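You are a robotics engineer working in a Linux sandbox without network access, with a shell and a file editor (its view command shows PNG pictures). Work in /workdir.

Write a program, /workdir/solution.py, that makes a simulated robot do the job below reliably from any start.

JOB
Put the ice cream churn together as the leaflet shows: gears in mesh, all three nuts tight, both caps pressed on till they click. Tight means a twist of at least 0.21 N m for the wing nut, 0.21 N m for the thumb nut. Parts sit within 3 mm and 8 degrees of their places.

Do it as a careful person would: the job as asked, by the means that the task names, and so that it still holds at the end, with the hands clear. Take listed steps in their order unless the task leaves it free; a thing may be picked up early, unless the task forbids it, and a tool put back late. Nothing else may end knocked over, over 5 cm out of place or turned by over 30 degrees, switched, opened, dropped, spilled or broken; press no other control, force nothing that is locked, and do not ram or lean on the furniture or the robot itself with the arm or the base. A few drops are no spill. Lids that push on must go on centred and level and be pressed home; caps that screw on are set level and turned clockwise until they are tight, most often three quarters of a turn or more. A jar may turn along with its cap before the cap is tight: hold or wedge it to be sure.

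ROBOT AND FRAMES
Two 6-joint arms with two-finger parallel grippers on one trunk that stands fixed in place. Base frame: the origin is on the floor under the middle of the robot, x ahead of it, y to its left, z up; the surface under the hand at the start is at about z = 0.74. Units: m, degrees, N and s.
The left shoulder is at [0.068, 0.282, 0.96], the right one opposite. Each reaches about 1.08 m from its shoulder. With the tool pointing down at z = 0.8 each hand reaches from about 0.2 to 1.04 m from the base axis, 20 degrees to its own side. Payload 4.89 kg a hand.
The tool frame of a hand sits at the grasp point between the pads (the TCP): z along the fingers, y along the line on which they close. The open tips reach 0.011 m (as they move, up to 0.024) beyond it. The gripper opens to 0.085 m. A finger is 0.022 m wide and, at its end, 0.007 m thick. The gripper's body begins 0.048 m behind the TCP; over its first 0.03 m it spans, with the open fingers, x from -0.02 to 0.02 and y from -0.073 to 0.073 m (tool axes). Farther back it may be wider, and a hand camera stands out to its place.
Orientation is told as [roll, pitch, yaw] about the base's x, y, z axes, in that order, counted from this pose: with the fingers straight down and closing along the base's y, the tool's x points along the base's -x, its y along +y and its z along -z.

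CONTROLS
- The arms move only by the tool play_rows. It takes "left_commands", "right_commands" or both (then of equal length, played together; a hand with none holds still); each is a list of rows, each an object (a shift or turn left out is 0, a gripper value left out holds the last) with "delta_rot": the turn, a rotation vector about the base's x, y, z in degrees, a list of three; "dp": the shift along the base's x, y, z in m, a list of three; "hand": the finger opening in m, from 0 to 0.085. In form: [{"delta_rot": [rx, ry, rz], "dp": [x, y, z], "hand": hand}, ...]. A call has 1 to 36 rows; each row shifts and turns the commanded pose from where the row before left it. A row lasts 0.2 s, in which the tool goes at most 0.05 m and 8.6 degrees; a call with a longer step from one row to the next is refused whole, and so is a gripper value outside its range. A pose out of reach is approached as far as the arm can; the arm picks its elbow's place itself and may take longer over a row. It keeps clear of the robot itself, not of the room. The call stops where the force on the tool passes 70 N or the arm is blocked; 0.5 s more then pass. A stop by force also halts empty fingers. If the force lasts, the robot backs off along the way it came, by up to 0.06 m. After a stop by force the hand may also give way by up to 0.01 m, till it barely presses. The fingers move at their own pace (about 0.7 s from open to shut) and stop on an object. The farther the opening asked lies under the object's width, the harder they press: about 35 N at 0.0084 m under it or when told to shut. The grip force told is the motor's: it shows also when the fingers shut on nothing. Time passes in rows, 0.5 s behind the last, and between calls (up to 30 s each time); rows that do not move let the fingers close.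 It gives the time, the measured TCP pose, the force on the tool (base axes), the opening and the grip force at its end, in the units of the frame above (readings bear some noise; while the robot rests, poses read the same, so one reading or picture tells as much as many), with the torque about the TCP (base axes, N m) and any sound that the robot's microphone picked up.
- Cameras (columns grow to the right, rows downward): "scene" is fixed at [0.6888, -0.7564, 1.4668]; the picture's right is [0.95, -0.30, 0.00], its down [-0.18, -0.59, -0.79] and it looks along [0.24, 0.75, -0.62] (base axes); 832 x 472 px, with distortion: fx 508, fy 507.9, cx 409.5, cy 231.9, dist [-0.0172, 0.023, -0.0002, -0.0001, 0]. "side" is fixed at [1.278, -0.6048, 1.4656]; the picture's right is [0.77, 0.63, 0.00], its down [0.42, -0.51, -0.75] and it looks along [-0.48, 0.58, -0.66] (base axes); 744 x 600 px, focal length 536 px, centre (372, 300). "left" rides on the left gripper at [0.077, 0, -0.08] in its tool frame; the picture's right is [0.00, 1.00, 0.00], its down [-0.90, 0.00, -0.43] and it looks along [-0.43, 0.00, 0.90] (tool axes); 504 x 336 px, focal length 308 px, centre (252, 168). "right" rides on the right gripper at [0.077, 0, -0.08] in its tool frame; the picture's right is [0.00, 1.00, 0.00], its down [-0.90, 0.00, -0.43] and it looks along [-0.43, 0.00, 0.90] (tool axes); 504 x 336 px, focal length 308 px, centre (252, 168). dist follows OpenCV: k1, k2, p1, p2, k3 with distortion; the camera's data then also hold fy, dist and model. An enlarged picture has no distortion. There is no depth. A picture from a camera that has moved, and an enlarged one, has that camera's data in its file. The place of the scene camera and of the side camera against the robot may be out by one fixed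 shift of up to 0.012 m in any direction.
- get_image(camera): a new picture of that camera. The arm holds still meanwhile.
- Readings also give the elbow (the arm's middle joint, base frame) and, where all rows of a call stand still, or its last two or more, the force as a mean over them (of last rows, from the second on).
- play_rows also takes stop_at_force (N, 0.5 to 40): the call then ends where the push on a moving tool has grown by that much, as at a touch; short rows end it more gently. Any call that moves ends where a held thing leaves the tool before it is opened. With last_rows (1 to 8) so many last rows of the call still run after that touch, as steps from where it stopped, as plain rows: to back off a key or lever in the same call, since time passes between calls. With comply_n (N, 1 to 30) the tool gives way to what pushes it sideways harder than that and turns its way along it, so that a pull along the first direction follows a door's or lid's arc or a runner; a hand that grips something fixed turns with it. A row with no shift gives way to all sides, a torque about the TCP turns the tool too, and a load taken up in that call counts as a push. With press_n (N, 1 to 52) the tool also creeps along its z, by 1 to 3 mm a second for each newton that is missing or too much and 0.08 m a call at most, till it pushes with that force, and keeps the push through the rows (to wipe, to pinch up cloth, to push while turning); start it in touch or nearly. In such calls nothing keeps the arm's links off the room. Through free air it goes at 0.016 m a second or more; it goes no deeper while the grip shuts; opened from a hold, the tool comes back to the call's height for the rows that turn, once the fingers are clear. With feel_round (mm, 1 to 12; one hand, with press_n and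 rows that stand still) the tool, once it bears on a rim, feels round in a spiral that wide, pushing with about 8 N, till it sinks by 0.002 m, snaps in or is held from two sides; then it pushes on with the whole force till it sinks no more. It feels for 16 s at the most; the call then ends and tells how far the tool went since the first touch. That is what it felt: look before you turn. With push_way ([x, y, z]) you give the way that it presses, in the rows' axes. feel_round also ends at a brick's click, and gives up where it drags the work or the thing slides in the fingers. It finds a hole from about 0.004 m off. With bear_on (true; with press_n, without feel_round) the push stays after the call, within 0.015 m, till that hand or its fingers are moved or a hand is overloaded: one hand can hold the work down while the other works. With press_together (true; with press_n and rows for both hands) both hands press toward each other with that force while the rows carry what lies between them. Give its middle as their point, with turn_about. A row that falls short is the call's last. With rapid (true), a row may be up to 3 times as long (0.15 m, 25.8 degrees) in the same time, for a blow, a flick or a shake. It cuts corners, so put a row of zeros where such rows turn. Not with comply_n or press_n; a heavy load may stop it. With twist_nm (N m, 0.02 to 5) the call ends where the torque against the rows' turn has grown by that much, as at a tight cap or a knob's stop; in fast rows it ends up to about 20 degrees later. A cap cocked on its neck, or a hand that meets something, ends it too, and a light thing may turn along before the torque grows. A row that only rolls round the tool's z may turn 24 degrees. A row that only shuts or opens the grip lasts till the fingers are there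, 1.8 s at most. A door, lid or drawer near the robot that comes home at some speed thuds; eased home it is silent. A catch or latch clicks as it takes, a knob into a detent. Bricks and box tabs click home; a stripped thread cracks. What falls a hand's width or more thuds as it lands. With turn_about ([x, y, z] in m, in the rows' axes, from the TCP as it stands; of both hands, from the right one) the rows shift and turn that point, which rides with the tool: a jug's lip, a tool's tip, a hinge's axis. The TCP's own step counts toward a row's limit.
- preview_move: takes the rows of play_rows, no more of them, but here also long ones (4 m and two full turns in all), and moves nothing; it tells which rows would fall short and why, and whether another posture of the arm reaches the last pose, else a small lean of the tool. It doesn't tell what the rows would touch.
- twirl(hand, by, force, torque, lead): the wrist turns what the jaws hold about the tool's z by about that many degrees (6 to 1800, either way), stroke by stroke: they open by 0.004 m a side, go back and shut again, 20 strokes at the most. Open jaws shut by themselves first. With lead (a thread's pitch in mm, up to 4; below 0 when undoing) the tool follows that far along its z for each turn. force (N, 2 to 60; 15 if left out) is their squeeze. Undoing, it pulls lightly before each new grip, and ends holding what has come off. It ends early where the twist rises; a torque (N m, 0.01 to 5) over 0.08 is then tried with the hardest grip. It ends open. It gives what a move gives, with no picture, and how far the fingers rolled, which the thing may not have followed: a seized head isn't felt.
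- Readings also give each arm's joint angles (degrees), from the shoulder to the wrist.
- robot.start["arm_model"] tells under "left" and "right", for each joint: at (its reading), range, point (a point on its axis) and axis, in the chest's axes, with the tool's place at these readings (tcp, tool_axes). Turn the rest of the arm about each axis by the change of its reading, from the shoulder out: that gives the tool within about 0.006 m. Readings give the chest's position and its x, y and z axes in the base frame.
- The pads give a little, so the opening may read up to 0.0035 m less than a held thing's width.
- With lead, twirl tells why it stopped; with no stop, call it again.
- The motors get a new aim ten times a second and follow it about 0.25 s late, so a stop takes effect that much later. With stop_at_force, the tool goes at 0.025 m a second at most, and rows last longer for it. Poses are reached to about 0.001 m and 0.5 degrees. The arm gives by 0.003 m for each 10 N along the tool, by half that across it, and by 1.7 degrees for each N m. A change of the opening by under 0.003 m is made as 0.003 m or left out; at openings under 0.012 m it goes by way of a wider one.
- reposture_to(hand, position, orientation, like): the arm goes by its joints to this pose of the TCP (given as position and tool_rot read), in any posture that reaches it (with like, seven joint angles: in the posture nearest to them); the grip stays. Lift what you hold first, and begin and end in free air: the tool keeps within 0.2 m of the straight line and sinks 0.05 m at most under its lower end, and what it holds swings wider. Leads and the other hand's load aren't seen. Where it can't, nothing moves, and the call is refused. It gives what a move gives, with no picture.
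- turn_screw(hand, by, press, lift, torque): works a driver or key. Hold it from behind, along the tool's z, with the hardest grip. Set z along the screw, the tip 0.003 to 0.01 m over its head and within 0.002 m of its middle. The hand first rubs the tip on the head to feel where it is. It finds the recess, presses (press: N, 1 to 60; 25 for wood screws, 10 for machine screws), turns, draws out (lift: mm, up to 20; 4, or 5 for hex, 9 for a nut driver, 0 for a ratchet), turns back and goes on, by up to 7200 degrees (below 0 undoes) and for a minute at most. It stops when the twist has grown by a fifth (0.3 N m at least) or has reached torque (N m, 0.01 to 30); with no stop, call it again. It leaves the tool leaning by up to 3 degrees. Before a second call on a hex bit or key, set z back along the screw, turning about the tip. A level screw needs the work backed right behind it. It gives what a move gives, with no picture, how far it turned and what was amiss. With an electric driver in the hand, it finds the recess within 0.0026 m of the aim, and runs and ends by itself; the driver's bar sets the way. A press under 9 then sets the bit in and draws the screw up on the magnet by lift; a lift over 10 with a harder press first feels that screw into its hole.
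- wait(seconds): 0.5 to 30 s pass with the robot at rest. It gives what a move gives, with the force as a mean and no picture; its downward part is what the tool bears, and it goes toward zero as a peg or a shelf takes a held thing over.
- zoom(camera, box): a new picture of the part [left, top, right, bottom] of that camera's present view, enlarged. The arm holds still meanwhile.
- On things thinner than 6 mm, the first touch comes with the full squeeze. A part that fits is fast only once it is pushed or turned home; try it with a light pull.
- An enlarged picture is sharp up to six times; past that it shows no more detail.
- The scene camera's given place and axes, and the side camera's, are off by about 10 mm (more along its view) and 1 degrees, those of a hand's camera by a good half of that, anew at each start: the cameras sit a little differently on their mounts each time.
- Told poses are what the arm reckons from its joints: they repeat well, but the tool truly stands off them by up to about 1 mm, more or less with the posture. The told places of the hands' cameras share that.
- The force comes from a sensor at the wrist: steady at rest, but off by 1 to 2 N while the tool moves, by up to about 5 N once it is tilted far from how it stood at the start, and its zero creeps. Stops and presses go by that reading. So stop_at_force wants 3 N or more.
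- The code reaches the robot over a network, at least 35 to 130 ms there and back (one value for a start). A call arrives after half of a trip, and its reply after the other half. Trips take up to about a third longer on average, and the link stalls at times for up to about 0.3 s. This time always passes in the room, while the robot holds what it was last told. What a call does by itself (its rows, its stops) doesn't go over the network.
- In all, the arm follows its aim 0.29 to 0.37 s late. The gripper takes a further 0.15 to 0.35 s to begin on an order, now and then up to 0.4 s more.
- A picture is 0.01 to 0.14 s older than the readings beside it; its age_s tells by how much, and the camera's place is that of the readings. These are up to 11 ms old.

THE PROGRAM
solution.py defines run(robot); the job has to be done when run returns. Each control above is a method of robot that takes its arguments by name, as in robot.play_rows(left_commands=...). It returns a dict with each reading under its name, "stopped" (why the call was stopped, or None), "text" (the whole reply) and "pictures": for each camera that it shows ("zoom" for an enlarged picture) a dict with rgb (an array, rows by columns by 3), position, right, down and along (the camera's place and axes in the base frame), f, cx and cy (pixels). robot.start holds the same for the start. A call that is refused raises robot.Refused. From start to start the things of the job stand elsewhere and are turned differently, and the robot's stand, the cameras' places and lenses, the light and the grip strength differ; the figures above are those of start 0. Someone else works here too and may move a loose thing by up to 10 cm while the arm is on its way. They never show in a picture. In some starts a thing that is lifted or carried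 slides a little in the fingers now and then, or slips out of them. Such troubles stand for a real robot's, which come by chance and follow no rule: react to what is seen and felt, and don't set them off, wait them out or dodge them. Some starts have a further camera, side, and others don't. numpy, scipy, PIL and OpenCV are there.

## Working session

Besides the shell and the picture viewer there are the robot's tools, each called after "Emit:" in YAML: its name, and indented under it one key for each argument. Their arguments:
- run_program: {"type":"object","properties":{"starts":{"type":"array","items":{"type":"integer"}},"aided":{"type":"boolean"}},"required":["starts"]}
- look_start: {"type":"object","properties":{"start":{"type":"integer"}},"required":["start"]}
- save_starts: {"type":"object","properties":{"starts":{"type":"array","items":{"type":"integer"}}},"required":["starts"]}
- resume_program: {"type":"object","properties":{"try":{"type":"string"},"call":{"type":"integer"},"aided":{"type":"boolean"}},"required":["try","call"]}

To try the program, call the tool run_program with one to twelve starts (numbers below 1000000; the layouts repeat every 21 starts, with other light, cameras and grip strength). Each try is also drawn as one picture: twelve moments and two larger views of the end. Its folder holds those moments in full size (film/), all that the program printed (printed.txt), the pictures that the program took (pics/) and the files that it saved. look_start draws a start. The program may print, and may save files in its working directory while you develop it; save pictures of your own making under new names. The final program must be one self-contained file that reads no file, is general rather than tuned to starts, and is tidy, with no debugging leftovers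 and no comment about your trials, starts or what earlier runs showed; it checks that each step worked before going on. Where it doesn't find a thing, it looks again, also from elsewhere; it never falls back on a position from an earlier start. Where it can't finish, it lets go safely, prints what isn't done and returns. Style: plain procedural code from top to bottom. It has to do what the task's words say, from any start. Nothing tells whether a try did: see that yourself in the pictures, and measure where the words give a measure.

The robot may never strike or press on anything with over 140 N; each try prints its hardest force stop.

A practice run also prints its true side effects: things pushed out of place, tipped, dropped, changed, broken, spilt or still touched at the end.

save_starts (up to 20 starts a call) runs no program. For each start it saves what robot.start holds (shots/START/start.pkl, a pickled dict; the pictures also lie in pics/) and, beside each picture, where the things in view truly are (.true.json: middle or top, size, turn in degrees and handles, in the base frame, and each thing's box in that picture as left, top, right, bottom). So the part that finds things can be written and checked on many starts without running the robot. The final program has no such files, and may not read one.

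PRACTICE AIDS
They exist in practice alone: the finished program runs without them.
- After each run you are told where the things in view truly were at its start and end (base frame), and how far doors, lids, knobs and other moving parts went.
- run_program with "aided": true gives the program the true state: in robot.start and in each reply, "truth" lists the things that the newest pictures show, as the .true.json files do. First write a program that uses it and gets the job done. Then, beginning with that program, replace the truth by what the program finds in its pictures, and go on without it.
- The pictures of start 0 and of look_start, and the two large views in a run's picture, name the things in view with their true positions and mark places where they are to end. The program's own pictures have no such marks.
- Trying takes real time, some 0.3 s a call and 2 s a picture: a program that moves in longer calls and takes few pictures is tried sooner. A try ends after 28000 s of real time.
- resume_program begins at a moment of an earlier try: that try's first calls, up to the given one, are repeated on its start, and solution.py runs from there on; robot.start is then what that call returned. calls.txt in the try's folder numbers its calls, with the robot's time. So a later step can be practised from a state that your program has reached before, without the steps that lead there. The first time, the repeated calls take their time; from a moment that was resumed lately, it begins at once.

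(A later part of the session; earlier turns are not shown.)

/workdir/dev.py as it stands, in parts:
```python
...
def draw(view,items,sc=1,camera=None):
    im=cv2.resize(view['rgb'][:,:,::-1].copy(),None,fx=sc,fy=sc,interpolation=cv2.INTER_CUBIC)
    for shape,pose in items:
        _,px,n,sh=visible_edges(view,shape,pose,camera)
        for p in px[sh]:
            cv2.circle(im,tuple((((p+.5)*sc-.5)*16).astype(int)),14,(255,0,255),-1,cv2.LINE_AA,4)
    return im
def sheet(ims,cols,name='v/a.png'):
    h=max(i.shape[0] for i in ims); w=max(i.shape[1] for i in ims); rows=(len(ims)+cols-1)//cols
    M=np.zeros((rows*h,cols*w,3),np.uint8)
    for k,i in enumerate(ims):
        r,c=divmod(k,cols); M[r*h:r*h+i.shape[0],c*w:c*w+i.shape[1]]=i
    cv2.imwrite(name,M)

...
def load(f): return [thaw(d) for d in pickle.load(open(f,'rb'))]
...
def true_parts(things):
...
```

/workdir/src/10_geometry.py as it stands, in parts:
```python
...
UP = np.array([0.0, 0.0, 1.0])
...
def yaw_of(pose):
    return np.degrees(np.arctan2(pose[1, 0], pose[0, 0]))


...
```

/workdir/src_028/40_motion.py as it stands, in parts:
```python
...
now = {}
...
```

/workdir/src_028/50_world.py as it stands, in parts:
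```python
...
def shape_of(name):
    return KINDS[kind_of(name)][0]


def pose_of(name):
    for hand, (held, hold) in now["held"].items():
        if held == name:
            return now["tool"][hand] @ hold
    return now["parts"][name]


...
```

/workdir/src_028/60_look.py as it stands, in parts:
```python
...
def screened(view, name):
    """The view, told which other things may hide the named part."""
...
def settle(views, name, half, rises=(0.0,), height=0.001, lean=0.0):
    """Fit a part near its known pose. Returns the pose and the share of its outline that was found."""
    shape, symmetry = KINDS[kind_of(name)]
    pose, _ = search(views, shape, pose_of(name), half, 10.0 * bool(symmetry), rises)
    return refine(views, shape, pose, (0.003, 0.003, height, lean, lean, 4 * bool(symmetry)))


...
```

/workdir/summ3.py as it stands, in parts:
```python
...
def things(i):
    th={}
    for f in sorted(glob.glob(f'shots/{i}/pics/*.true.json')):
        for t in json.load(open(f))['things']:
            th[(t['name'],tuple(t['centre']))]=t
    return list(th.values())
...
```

```bash
cd /workdir; sed -n 1,95p runs/028_start0/printed.txt | grep -v spot | cut -c1-170
```

```text
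  #38 play_ {'stop_at_force': 4} l 66.9 [0.7241, 0.1066, 0.7739] [0.3, 0.0, 0.1] F [-1.3, 0.2, 6.8] T [0.02, 0.12, 0.01] op 0.0 28.0 the force
  calib left [-2.1 -1.1 17.1] yaw 0.6 lean [-0.3 -0.6] table 740.25 seen 738.87
  #60 play_ {'stop_at_force': 4} r 109.4 [0.7176, -0.0634, 0.7737] [0.0, 0.3, 0.1] F [0.0, 0.5, 0.3] T [-0.06, 0.0, 0.02] op 0.0 26.1 the force
  calib right [ 0.6 -4.3 11.8] yaw 0.4 lean [0.5 0.1] table 740.05 seen 738.13
CHECK found call 60 t 109.4 real 136
  #64 settle2 frame 0.91 [719.6  20.8 740.5] yaw -91.9 lean [0. 0.] moved [-0.7 -0.5  0.3] 0.0
  #66 settle1 frame 0.86 [719.9  20.6 740.5] yaw -91.9 lean [0. 0.] moved [ 0.3 -0.2  0. ] -0.0
  #73 slide frame 0.87 [-0.62  0.03 -0.38] [ 0.01 -0.94 -0.04] op 0.04
  #76 slide frame 0.84 [-0.74 -0.09 -0.48] [ 0.01 -0.96 -0.19] op 0.04
  #80 play_ {'stop_at_force': 4} r 172.8 [0.6602, -0.326, 0.7652] [-0.3, 0.0, -89.8] F [-0.3, 0.3, -2.5] T [-0.04, -0.04, 0.02] op 0.04 34.9 the force
  lowered frame [-0.2  0.2  0.4] yaw -0.0 lean [ 0.  -0.2] tilt 0
  #84 settle1 tub 0.93 [898.8  32.1 740.3] yaw -91.8 lean [0. 0.] moved [-0.3  0.5  0.1] 0.1
  #86 settle1 tub 0.93 [899.6  32.4 740.3] yaw -97.6 lean [0. 0.] moved [0.7 0.3 0. ] -5.8
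  #96 settle2 tub 0.93 [719.6  10.7 739.6] yaw -89.9 lean [0. 0.] moved [-0.   1.5 -0.8] 0.0
CHECK room call 96 t 210.9 real 222
  #102 settle3 tub 0.86 [719.2  10.6 739.9] yaw -89.8 lean [0. 0.] moved [-0.4 -0.   0.3] 0.1
  #106 settle2 can 0.71 [916.4 268.  739.5] yaw 0.0 lean [0. 0.] moved [ 0.   0.3 -0.6] 0.0
  #108 settle1 can 0.72 [916.  268.2 739.5] yaw 0.0 lean [0. 0.] moved [-0.5  0.2  0. ] 0.0
  #115 slide can 0.91 [ 0.09 -0.04 -0.34] [ 0.03 -0.16 -0.  ] op 0.0047
  #118 slide can 0.99 [ 0.19 -0.06 -0.61] [ 0.07 -0.25 -0.01] op 0.0047
  #120 play_ {'stop_at_force': 4} l 252.8 [0.6968, -0.0301, 0.8737] [0.3, -0.3, -29.5] F [0.5, -0.4, -2.2] T [-0.03, 0.12, -0.02] op 0.0047 32.9 the force
  lowered can [-0.3 -0.3 -0.6] yaw 0.0 lean [0.1 0. ] tilt 0
  #128 settle3 can 0.83 [719.    9.6 752.1] yaw -29.8 lean [-0.2 -0.1] moved [-0.1 -1.  -0.3] 0.0
  fitted can [ 1.  -0.1 12.2] yaw 60.0 lean [0. 0.]
CHECK can call 128 t 267.2 real 261
  #134 settle3 can 0.78 [719.2   9.7 752. ] yaw -29.8 lean [0. 0.] moved [ 0.2  0.1 -0.1] 0.0
  #138 settle2 dasher 0.81 [944.2 413.6 755.7] yaw -102.1 lean [0. 0.] moved [0.3 0.4 0.6] -0.1
  #140 settle1 dasher 0.94 [944.  413.2 755.7] yaw -102.0 lean [0. 0.] moved [-0.2 -0.3  0. ] 0.1
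  #147 slide dasher 0.97 [-0.27 -0.02  0.83] [-0.03 -0.12 -0.02] op 0.0099
  #150 slide dasher 0.97 [-0.27  0.02  0.82] [ 0.01 -0.09 -0.13] op 0.0099
  #153 play_ {'stop_at_force': 4} l 313.4 [0.72, 0.0095, 0.8933] [-0.1, 0.0, 0.6] F [0.2, 0.2, 0.2] T [-0.04, 0.02, 0.0] op 0.0099 35.0 the force
  lowered dasher [ 0.2 -0.2  1. ] yaw 0.1 lean [-0.1 -0.1] tilt 0
  #161 settle3 dasher 0.88 [719.5   9.2 756.6] yaw -89.7 lean [-0.1 -0. ] moved [ 0.3 -0.5  0.2] 0.1
  fitted dasher [ 1.4  0.3 16.7] yaw 0.1 lean [0. 0.]
CHECK dasher call 161 t 328.4 real 302
  #167 settle3 dasher 0.91 [719.6   9.3 756.5] yaw -89.7 lean [0. 0.] moved [ 0.   0.1 -0.1] 0.0
  #171 settle2 slat 1 0.59 [880.6 401.7 748.2] yaw -102.4 lean [0. 0.] moved [-1.3  1.   0.1] -0.4
  #173 settle1 slat 1 0.81 [880.5 400.1 748.2] yaw -103.0 lean [0. 0.] moved [-0.2 -1.6  0. ] -0.7
  #177 slide slat 1 0.90 [ 0.17  0.   -0.12] [-0.   -0.38  0.  ] op 0.006
  #180 slide slat 1 0.94 [ 0.19 -0.09 -0.43] [ 0.03 -0.61  0.01] op 0.006
  #185 play_ {'stop_at_force': 4} l 373.9 [0.7192, -0.0199, 0.871] [0.3, -0.2, -89.5] F [0.4, -0.3, 0.6] T [0.11, 0.05, -0.01] op 0.006 33.2 the force
  #191 play_ {'stop_at_force': 4} l 379.7 [0.7199, -0.0207, 0.867] [-0.2, 0.0, -89.5] F [0.4, -0.2, 0.7] T [0.04, 0.06, 0.0] op 0.006 33.4 the force
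  lowered slat 1 [-0.5 -0.1  0.7] yaw -0.0 lean [ 0.2 -0.1] tilt 0
  #199 settle3 slat 1 0.69 [720.2 -23.8 769.4] yaw 90.4 lean [-0.2 -0.4] moved [ 0.4 -1.1  0.4] 0.1
  fitted slat 1 [34.4  0.9 29.5] yaw -179.8 lean [0. 0.]
CHECK slat 1 call 199 t 393.9 real 352
  #205 settle3 dasher 0.89 [719.2   9.1 756.1] yaw -89.6 lean [0. 0.] moved [-0.4 -0.2 -0.4] 0.1
  #209 settle2 slat 2 0.57 [890.9 449.8 747. ] yaw -101.8 lean [0. 0.] moved [-1.4  0.2 -1.1] 0.2
  #211 settle1 slat 2 0.82 [890.8 449.6 747. ] yaw -102.1 lean [0. 0.] moved [-0.1 -0.2  0. ] -0.3
  #216 slide slat 2 0.85 [ 0.08  0.01 -0.11] [ 0.01 -0.08  0.01] op 0.006
  #219 slide slat 2 0.87 [ 0.18 -0.11 -0.13] [ 0.05 -0.19 -0.  ] op 0.006
  #224 play_ {'stop_at_force': 4} l 436.0 [0.7187, 0.0384, 0.8664] [0.0, -0.1, -89.1] F [0.5, -0.3, 1.4] T [0.06, 0.08, -0.01] op 0.006 33.6 the force
  lowered slat 2 [-0.1  0.1  0.1] yaw 0.3 lean [-0.1  0.2] tilt 0
  #232 settle3 slat 2 0.86 [718.7  41.6 768.7] yaw 90.4 lean [ 0.3 -0.3] moved [-0.2  0.5  0.1] 0.0
  fitted slat 2 [-31.   -0.3  28.8] yaw -179.8 lean [0. 0.]
CHECK slat 2 call 232 t 448.0 real 391
  #238 settle3 dasher 0.56 [719.2   9.6 756.8] yaw -87.7 lean [0. 0.] moved [0.1 0.5 0.6] 1.9
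  #242 settle2 lid 0.87 [751.6 244.4 739.9] yaw 0.0 lean [0. 0.] moved [-0.   0.7 -0.3] 0.0
  #244 settle1 lid 0.91 [751.1 244.6 739.9] yaw 0.0 lean [0. 0.] moved [-0.6  0.2  0. ] 0.0
  #251 slide lid 0.74 [ 0.3  -0.08 -0.25] [ 0.07 -0.24  0.  ] op 0.0281
  #254 slide lid 0.85 [ 0.4  -0.03 -0.25] [0.07 0.   0.  ] op 0.0281
  #256 play_ {'stop_at_force': 4} l 487.4 [0.7191, 0.0092, 0.9046] [-0.5, 0.4, -28.2] F [0.7, -0.5, -0.7] T [0.07, 0.1, -0.01] op 0.0281 34.8 the force
  #262 play_ {'stop_at_force': 4} l 493.2 [0.7196, 0.0093, 0.9044] [-0.4, -0.1, -28.2] F [1.0, 0.0, -0.6] T [0.03, 0.14, 0.0] op 0.0281 35.2 the force
  #268 play_ {'stop_at_force': 4} l 498.9 [0.7193, 0.0106, 0.9045] [-0.5, 0.4, -28.2] F [1.0, -0.7, -0.7] T [0.09, 0.16, -0.01] op 0.0281 34.3 the force
  #271 play_ {'stop_at_force': 4} l 502.0 [0.7183, 0.0103, 0.9003] [-0.4, 0.2, -28.2] F [1.0, -0.9, -3.1] T [0.07, 0.03, -0.02] op 0.0281 34.8 the force
  lowered lid [-0.6  0.4  0.4] yaw -0.2 lean [-0.1 -0.1] tilt 0
  #279 settle3 lid 0.86 [719.1   9.7 865.6] yaw -27.7 lean [-1.2 -1.1] moved [-0.1  0.1  0.9] 0.0
  fitted lid [  0.9  -0.1 125.7] yaw 62.1 lean [0. 0.]
CHECK lid call 279 t 516.2 real 445
  #292 settle6 tub 0.38 [718.9   9.7 739.9] yaw -89.9 lean [0. 0.] moved [-0.2 -1.   0. ] -0.1
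  #296 settle2 frame 0.87 [ 659.9 -326.2  740.2] yaw 90.2 lean [0. 0.] moved [ 0.1 -1.  -0.3] 0.3
  #298 settle1 frame 0.82 [ 659.8 -326.6  740.2] yaw 90.2 lean [0. 0.] moved [-0.1 -0.4  0. ] -0.0
  #305 slide frame 0.82 [-0.04 -0.02 -0.88] [-0.01 -0.93  0.01] op 0.04
  #308 slide frame 0.82 [ 0.31  0.12 -1.11] [ 0.01 -0.84  0.09] op 0.04
  #313 play_ {'stop_at_force': 4} r 578.6 [0.7184, 0.0095, 0.9138] [0.0, 0.3, 89.7] F [-0.6, 0.5, -2.6] T [-0.07, -0.08, 0.01] op 0.04 34.1 the force
  lowered frame [ 0.4 -0.2  0.3] yaw -0.2 lean [-0.  -0.1] tilt 0
  #321 settle3 frame 0.81 [718.1   8.8 890.1] yaw -90.1 lean [0.2 0.2] moved [-0.8 -0.9  0.2] -0.2
  fitted frame [  0.9  -0.8 150.2] yaw -0.2 lean [0. 0.]
CHECK frame call 321 t 591.7 real 499
  #328 settle3 tub 0.46 [717.3  11.  739.6] yaw -91.1 lean [0. 0.] moved [-1.7  1.3 -0.3] -1.1
```

```bash
cd /workdir; cat > t8.py <<'EOF'
from dev import *
import itertools
run=sorted(glob.glob(f'runs/{sys.argv[1]}*'))[-1]; D=load(run+'/views.pkl'); ims=[]
def show(P):
    l=np.cross(UP,P[:3,2]); return f'{(P[:3,3]*1e3).round(1)} yaw {yaw_of(P):.1f} lean {np.degrees(l[:2]).round(1)}'
for (call,tag),g in itertools.groupby(D,key=lambda d:(d['call'],d['tag'])):
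    g=list(g)
    if call not in (138,171,209): continue
    n=g[0]['name']; now['parts']=dict(g[0]['parts']); now['held']={}
    for v in g: screened(v,n)
    print(n,'prior',show(pose_of(n)))
    for h,l in ((0.001,0),(0.0005,1.0),(0.0005,2)):
        p,s=settle(g,n,0.008,height=h,lean=l); print(call,n,round(s,2),show(p))
    ims+=[draw(v,[(shape_of(n),p)],1) for v in g]
sheet(ims,2)
EOF
python3 t8.py 028
```

```text
dasher prior [943.9 413.2 755.1] yaw -101.9 lean [0. 0.]
138 dasher 0.91 [944.3 412.9 754.1] yaw -101.9 lean [0. 0.]
138 dasher 0.9 [944.2 412.6 754.3] yaw -102.0 lean [-0.1  0. ]
138 dasher 0.91 [944.2 412.6 754.3] yaw -102.0 lean [-0.2  0. ]
slat 1 prior [882.  400.7 748.1] yaw -101.9 lean [0. 0.]
171 slat 1 0.59 [880.7 400.9 747. ] yaw -102.4 lean [0. 0.]
171 slat 1 0.64 [880.5 402.6 748.1] yaw -102.2 lean [0.6 0.1]
171 slat 1 0.64 [880.6 403.2 747.9] yaw -102.0 lean [ 1.6 -0.1]
slat 2 prior [892.3 449.6 748.1] yaw -101.9 lean [0. 0.]
209 slat 2 0.63 [891.  449.9 747. ] yaw -101.5 lean [0. 0.]
209 slat 2 0.57 [891.3 450.1 747.8] yaw -101.0 lean [ 0.4 -0.3]
209 slat 2 0.56 [891.3 450.4 747.9] yaw -101.0 lean [ 0.6 -0.3]
```

View /workdir/v/a.png

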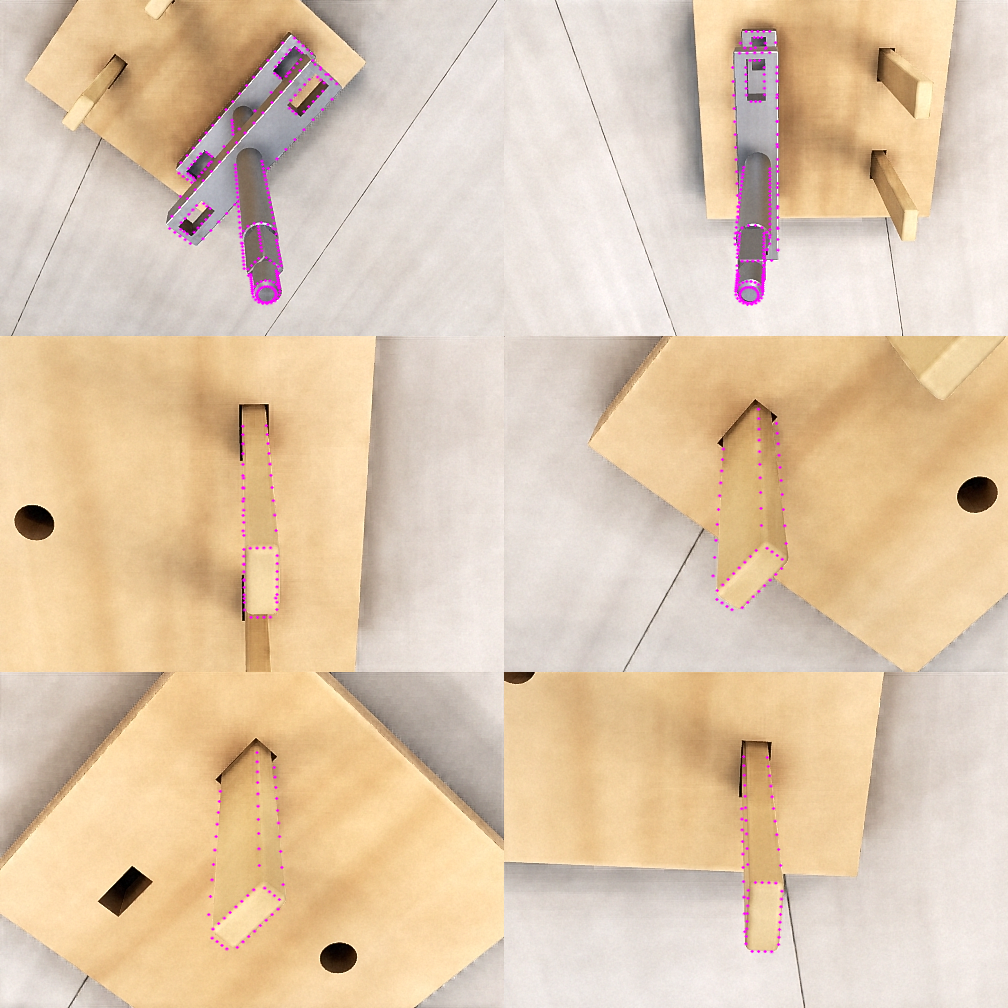

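```bash
cd /workdir; cat > t9.py <<'EOF'
from dev import *
from summ3 import things
import collections
A=collections.defaultdict(list)
for i in range(20):
    th=things(i); th=list(th.values()) if isinstance(th,dict) else th
    for k,P in true_parts(th): A[k].append((i,int(P[0,3]*1e3),int(P[1,3]*1e3)))
for k,v in A.items(): print(k,' '.join(f'{x},{y}' for i,x,y in v) if k in('crank','thumb nut','frame','tub','grip','grip cap') else (min(x for _,x,_ in v),max(x for _,x,_ in v),min(y for _,_,y in v),max(y for _,_,y in v)))
EOF
python3 t9.py 2>&1 | tail -20; cat t6.py
```

```text
tub 899,31 906,40 874,31 871,33 925,37 872,-5 896,6 894,30 915,22 907,16 922,8 885,10 877,4 881,-3 878,24 934,26 932,18 920,3 926,33 903,21
can (916, 1037, 151, 267)
dasher (929, 1004, 360, 423)
stand (900, 975, 365, 428)
slat (867, 948, 345, 460)
lid (698, 823, 174, 255)
frame 720,21 700,3 712,-28 696,1 711,18 705,98 693,-4 730,-9 694,-34 721,-41 713,-69 695,24 699,-46 700,0 722,-67 700,-1 707,24 691,-6 720,-64 716,-55
large gear (906, 1063, -221, -88)
small gear (898, 984, -321, -256)
crank 853,-218 881,-192 844,-210 852,-204 849,-154 860,-181 852,-157 837,-129 861,-200 871,-159 846,-156 844,-199 873,-211 849,-205 844,-206 880,-221 851,-202 876,-196 859,-214 836,-175
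grip 920,-323 897,-380 872,-333 848,-385 827,-263 930,-346 893,-349 795,-372 962,-372 763,-350 898,-291 895,-313 948,-327 798,-265 942,-335 826,-364 803,-270 906,-334 841,-378 773,-340
wing nut (673, 836, 208, 452)
shaft cap (670, 909, -286, -156)
thumb nut 726,-157 843,-134 833,-136 771,-162 748,-195 675,-68 799,-212 784,-203 767,-178 811,-209 790,-170 740,-178 776,-201 754,-175 805,-146 762,-177 776,-157 781,-171 861,-152 776,-211
grip cap 799,-312 704,-275 781,-314 764,-259 683,-188 733,-294 729,-209 849,-281 829,-310 804,-296 835,-370 689,-325 688,-317 875,-307 827,-330 715,-271 779,-319 701,-233 842,-328 905,-355
from dev import *
from summ3 import things
now.update(held={},table={'left':.74,'right':.74},tool={},correction={'left':np.eye(4),'right':np.eye(4)})
def setup(s):
    now['parts']={}
    for k,P in true_parts(list(things(s).values()) if isinstance(things(s),dict) else things(s)):
        if k not in KINDS: continue
        n=k
        if k in ('slat','wing nut'): n=k+(' 2' if k+' 1' in now['parts'] else ' 1')
        now['parts'][n]=P
SEQ=[('can','left',(0,0,12,0),.03,.13),('dasher','left',(0,0,17,0),.03,.125),('slat 1','left',(32,0,16,0),.03,.085),('slat 2','left',(-32,0,16,0),.03,.085),('lid','left',(0,0,124,0),.03,.07),('frame','right',(0,0,150,0),.03,.045),
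 ('wing nut 1','left',(110,0,160,0),.03,.02),('wing nut 2','left',(-110,0,160,0),.03,.02),('large gear','right',(0,0,160,0),.03,.035),('small gear','right',(50,0,160,11.25),.03,.04),('crank','right',(50,0,196.3,-78.75),.03,.03),('shaft cap','right',(0,0,178.4,0),.03,.02),('thumb nut','right',(50,0,206.3,0),.03,.02),('grip','right',(62.9,-64.7,205.3,0),.03,.055),('grip cap','right',(62.9,-64.7,243,0),.03,.02)]
if __name__=='__main__':
  for s in map(int,sys.argv[1:]):
    setup(s); t=time.time(); tub=upright(.72,0.01,.74,-90); now['parts']['tub']=tub; now['parts']['frame']=upright(.74,-.5,.74,0); out=[]
    for n,h,(x,y,z,yaw),lift,depth in SEQ:
        if n not in now['parts']: out.append(n+' ?'); continue
        G=tub@upright(x*MM,y*MM,z*MM,yaw); b=plan_grasp(h,n,equivalents(n,G),lift,depth,(0,8,16,24,32,40,48))
        if b: out.append(f'{n}:{b[0]:.1f}/{np.degrees(np.arccos(-b[1][2,2])):.0f}') if b[0]>.5 else None
        else: out.append(n+':NONE')
        now['parts'][n]=G
    print(s,f'{time.time()-t:.0f}s',' '.join(out))
```

```bash
cd /workdir; grep -n "NEWS\|press_n" runs/028_start0/printed.txt | cut -c1-250; python3 - <<'EOF'
import pickle
s=pickle.load(open('shots/0/start.pkl','rb'))
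print(s.keys()); print(s['arm_model']['left']['range'])
EOF
awk '/CHECK frame/,/CHECK crank/' runs/028_start0/printed.txt | cut -c1-190 | head -60
```

```text
147:  #648 NEWS play_rows ['heard: snap']
148:  #648 play_ {'press_n': 48} r 1203.0 [0.7192, 0.0087, 0.9557] [0.2, -0.7, 12.6] F [-4.3, -1.8, 46.5] T [-0.17, 0.04, 0.04] op 0.0 25.1 
195:  #895 NEWS play_rows ['heard: snap']
196:  #895 play_ {'press_n': 48} r 1637.2 [0.6481, -0.0449, 1.0167] [0.3, -0.6, 18.2] F [-12.1, -2.1, 46.9] T [-0.1, 0.14, 0.03] op 0.0 24.7 
dict_keys(['stopped', 'text', 't', 'left_position', 'left_tool_rot', 'left_contact_force', 'left_ft_torque', 'left_opening', 'left_gripper_force', 'left_joint angles', 'left_elbow', 'right_position', 'right_tool_rot', 'right_contact_force', 'right_ft_torque', 'right_opening', 'right_gripper_force', 'right_joint angles', 'right_elbow', 'chest position', 'chest axes', 'pictures', 'arm_model'])
[[-170.0, 170.0], [-95.0, 112.0], [0.0, 0.0], [2.0, 164.0], [-66.0, 273.0], [-170.0, 170.0], [-175.0, 175.0]]
CHECK frame call 321 t 591.7 real 499
  #328 settle3 tub 0.46 [717.3  11.  739.6] yaw -91.1 lean [0. 0.] moved [-1.7  1.3 -0.3] -1.1
  #332 settle2 wing nut 1 0.59 [781.5 345.  740. ] yaw 75.9 lean [0. 0.] moved [-0.5 -0.1 -0.1] 0.7
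  #334 settle1 wing nut 1 0.80 [781.4 344.6 740. ] yaw 75.8 lean [0. 0.] moved [-0.2 -0.5  0. ] -0.1
  #339 slide wing nut 1 0.84 [ 0.33 -0.01 -0.39] [-0.01 -0.31 -0.02] op 0.0161
  #342 slide wing nut 1 0.77 [ 0.04  0.03 -0.22] [-0.02 -0.38 -0.08] op 0.0161
  #347 play_ {'stop_at_force': 4} l 637.9 [0.7199, 0.12, 0.9329] [0.3, 0.0, 126.5] F [0.3, -0.5, 0.3] T [0.05, 0.01, 0.0] op 0.0161 34.3 the force
  lowered wing nut 1 [-0.5  0.5 -0.1] yaw 0.3 lean [0.2 0.1] tilt 0
  #409 play_ {'twist_nm': 0.22} l 779.7 [0.7191, 0.1212, 0.9264] [-0.1, -0.3, -83.4] F [0.0, -0.2, 0.2] T [0.05, 0.0, -0.17] op 0.0161 34.7 the torque grew by the amount asked; the commanded
  twists [0.13 0.15 0.19 0.23 0.25 0.29 0.33 0.39 0.32 0.41]
  #427 settle3 wing nut 1 0.55 [719.3 121.6 900. ] yaw -87.1 lean [ 0.7 -0. ] moved [0.  0.6 0.5] 10.3
  fitted wing nut 1 [-110.6    0.   160.5] yaw 4.0 lean [0. 0.]
CHECK wing nut 1 call 427 t 803.2 real 707
  #433 settle3 tub 0.57 [718.7  11.6 739.8] yaw -89.2 lean [0. 0.] moved [1.5 0.6 0.2] 1.8
  #437 settle2 wing nut 2 0.69 [791.3 453.1 739.6] yaw 106.6 lean [0. 0.] moved [-0.4  0.2 -0.5] 0.9
  #439 settle1 wing nut 2 0.82 [791.9 452.9 739.6] yaw 105.8 lean [0. 0.] moved [ 0.6 -0.1  0. ] -0.8
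  #446 slide wing nut 2 0.80 [ 0.43 -0.02 -0.53] [-0.   -0.14  0.01] op 0.0161
  #449 slide wing nut 2 0.81 [ 0.51  0.09 -0.55] [-0.02 -0.17  0.04] op 0.0161
  #454 play_ {'stop_at_force': 4} l 852.5 [0.7203, -0.0984, 0.9326] [-0.3, 0.2, 111.4] F [0.7, -0.5, 0.5] T [0.07, 0.08, -0.02] op 0.0161 35.2 the force
  lowered wing nut 2 [ 0.4 -0.  -0.6] yaw 0.3 lean [ 0.1 -0.5] tilt 0
  #523 play_ {'twist_nm': 0.22} l 997.4 [0.7201, -0.0977, 0.9267] [-0.1, 0.0, -98.5] F [0.0, 0.3, 0.1] T [0.05, -0.08, -0.17] op 0.0161 35.0 the torque grew by the amount asked; the commande
  twists [0.2  0.22 0.24 0.24 0.29 0.26 0.31 0.36 0.36 0.29 0.4  0.28 0.34 0.36 0.4 ]
  #546 settle3 wing nut 2 0.48 [719.  -98.5 899.7] yaw -108.4 lean [1.1 0.8] moved [-1.2 -0.1 -0.1] 11.5
  fitted wing nut 2 [110.1  -1.2 159.9] yaw -19.1 lean [0. 0.]
CHECK wing nut 2 call 546 t 1026.8 real 957
  #553 settle3 dasher 0.61 [718.    9.1 757.3] yaw -84.4 lean [0. 0.] moved [-1.3 -0.5  0.5] 3.3
  #557 settle2 large gear 0.90 [ 938.4 -150.3  740.1] yaw -0.8 lean [0. 0.] moved [ 0.7  0.2 -0. ] -0.0
  #559 settle1 large gear 0.89 [ 937.8 -150.5  740.1] yaw -0.8 lean [0. 0.] moved [-0.5 -0.2  0. ] 0.0
  #564 slide large gear 0.93 [ 0.05 -0.   -0.06] [0.01 0.24 0.01] op 0.0221
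  #567 slide large gear 0.85 [-0.12  0.12  0.04] [-0.01  0.25  0.03] op 0.0221
  #572 play_ {'stop_at_force': 4} r 1074.3 [0.7151, 0.0088, 0.9357] [0.1, -7.6, 5.6] F [-1.5, 0.3, 0.0] T [-0.01, -0.25, 0.06] op 0.0221 34.5 the force
  lowered large gear [ 0.  -0.3 -0.3] yaw 0.0 lean [0.2 0.3] tilt 8
  #580 settle3 large gear 0.74 [717.9   8.9 900.1] yaw 5.7 lean [-0.  -0.1] moved [-0.1 -0.2 -0.2] 0.1
  fitted large gear [  2.7  -0.9 160.3] yaw 95.0 lean [0. 0.]
CHECK large gear call 580 t 1087.8 real 999
  #586 settle3 frame 0.55 [717.8   9.2 890.5] yaw -90.6 lean [0. 0.] moved [-0.3  0.4  0.4] -0.5
  #590 settle2 small gear 0.71 [ 972.6 -255.8  740.6] yaw 1.2 lean [0. 0.] moved [-0.6  0.6  0.5] -4.7
  #592 settle1 small gear 0.73 [ 972.5 -256.   740.6] yaw 0.9 lean [0. 0.] moved [-0.1 -0.2  0. ] -0.3
  #597 slide small gear 0.79 [-0.17 -0.    0.24] [-0.02  0.52 -0.  ] op 0.0281
  #600 slide small gear 0.75 [-0.29  0.2   0.55] [-0.02  0.66 -0.  ] op 0.0281
  #605 play_ {'stop_at_force': 4} r 1132.1 [0.7152, -0.0413, 0.9441] [-0.4, -8.1, 19.9] F [-0.9, -0.4, -0.3] T [0.07, -0.19, 0.04] op 0.0281 34.4 the force
  lowered small gear [-0.2 -0.6  0.3] yaw 0.3 lean [-0.4 -0. ] tilt 8
  #613 settle3 small gear 0.68 [717.  -40.7 900.6] yaw 5.4 lean [0.  0.3] moved [-0.3  0.2  0.1] 0.8
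  fitted small gear [ 52.3  -2.4 160.8] yaw 94.6 lean [0. 0.]
CHECK small gear call 613 t 1146.8 real 1048
  #619 settle3 dasher 0.60 [718.2   9.  757.6] yaw -77.8 lean [0. 0.] moved [ 0.2 -0.1  0.3] 6.6
  #623 settle2 shaft cap 0.67 [ 908.5 -272.2  740.9] yaw 0.0 lean [0. 0.] moved [-0.7 -0.   0.7] 0.0
  #625 settle1 shaft cap 0.82 [ 908.7 -272.4  740.9] yaw 0.0 lean [0. 0.] moved [ 0.2 -0.3  0. ] 0.0
  #632 slide shaft cap 0.90 [ 0.    0.01 -0.  ] [ 0.03 -0.11  0.  ] op 0.0177
  #635 slide shaft cap 0.90 [ 0.22 -0.05 -0.44] [ 0.08 -1.04  0.  ] op 0.0177
  #640 play_ {'stop_at_force': 4} r 1192.6 [0.718, 0.0097, 0.9475] [0.5, 0.2, 12.1] F [-1.1, -0.2, 0.0] T [0.01, -0.14, 0.05] op 0.0177 34.5 the force
  lowered shaft cap [ 0.   0.7 -0.4] yaw -0.1 lean [ 0.3 -0.1] tilt 1
  #647 play_ {'stop_at_force': 4} r 1200.3 [0.7189, 0.0086, 0.9571] [-0.2, 0.0, 12.1] F [-1.3, 0.1, 0.7] T [0.0, -0.16, 0.05] op 0.0 28.6 the force
  #648 NEWS play_rows ['heard: snap']
  #648 play_ {'press_n': 48} r 1203.0 [0.7192, 0.0087, 0.9557] [0.2, -0.7, 12.6] F [-4.3, -1.8, 46.5] T [-0.17, 0.04, 0.04] op 0.0 25.1 
  #655 settle3 shaft cap 0.80 [718.2   9.5 919.2] yaw 27.2 lean [ 0.2 -0. ] moved [0.  0.5 0.6] -0.0
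  fitted shaft cap [  2.1  -0.6 179.4] yaw 116.4 lean [0. 0.]
CHECK shaft cap call 655 t 1216.6 real 1111
  #661 settle3 small gear 0.71 [717.3 -40.7 900.4] yaw 5.1 lean [0. 0.] moved [ 0.3 -0.1 -0.2] -0.3
  #665 settle2 crank 0.90 [ 853.6 -218.9  740.9] yaw -83.6 lean [0. 0.] moved [0.2 0.  0.7] -0.2
```

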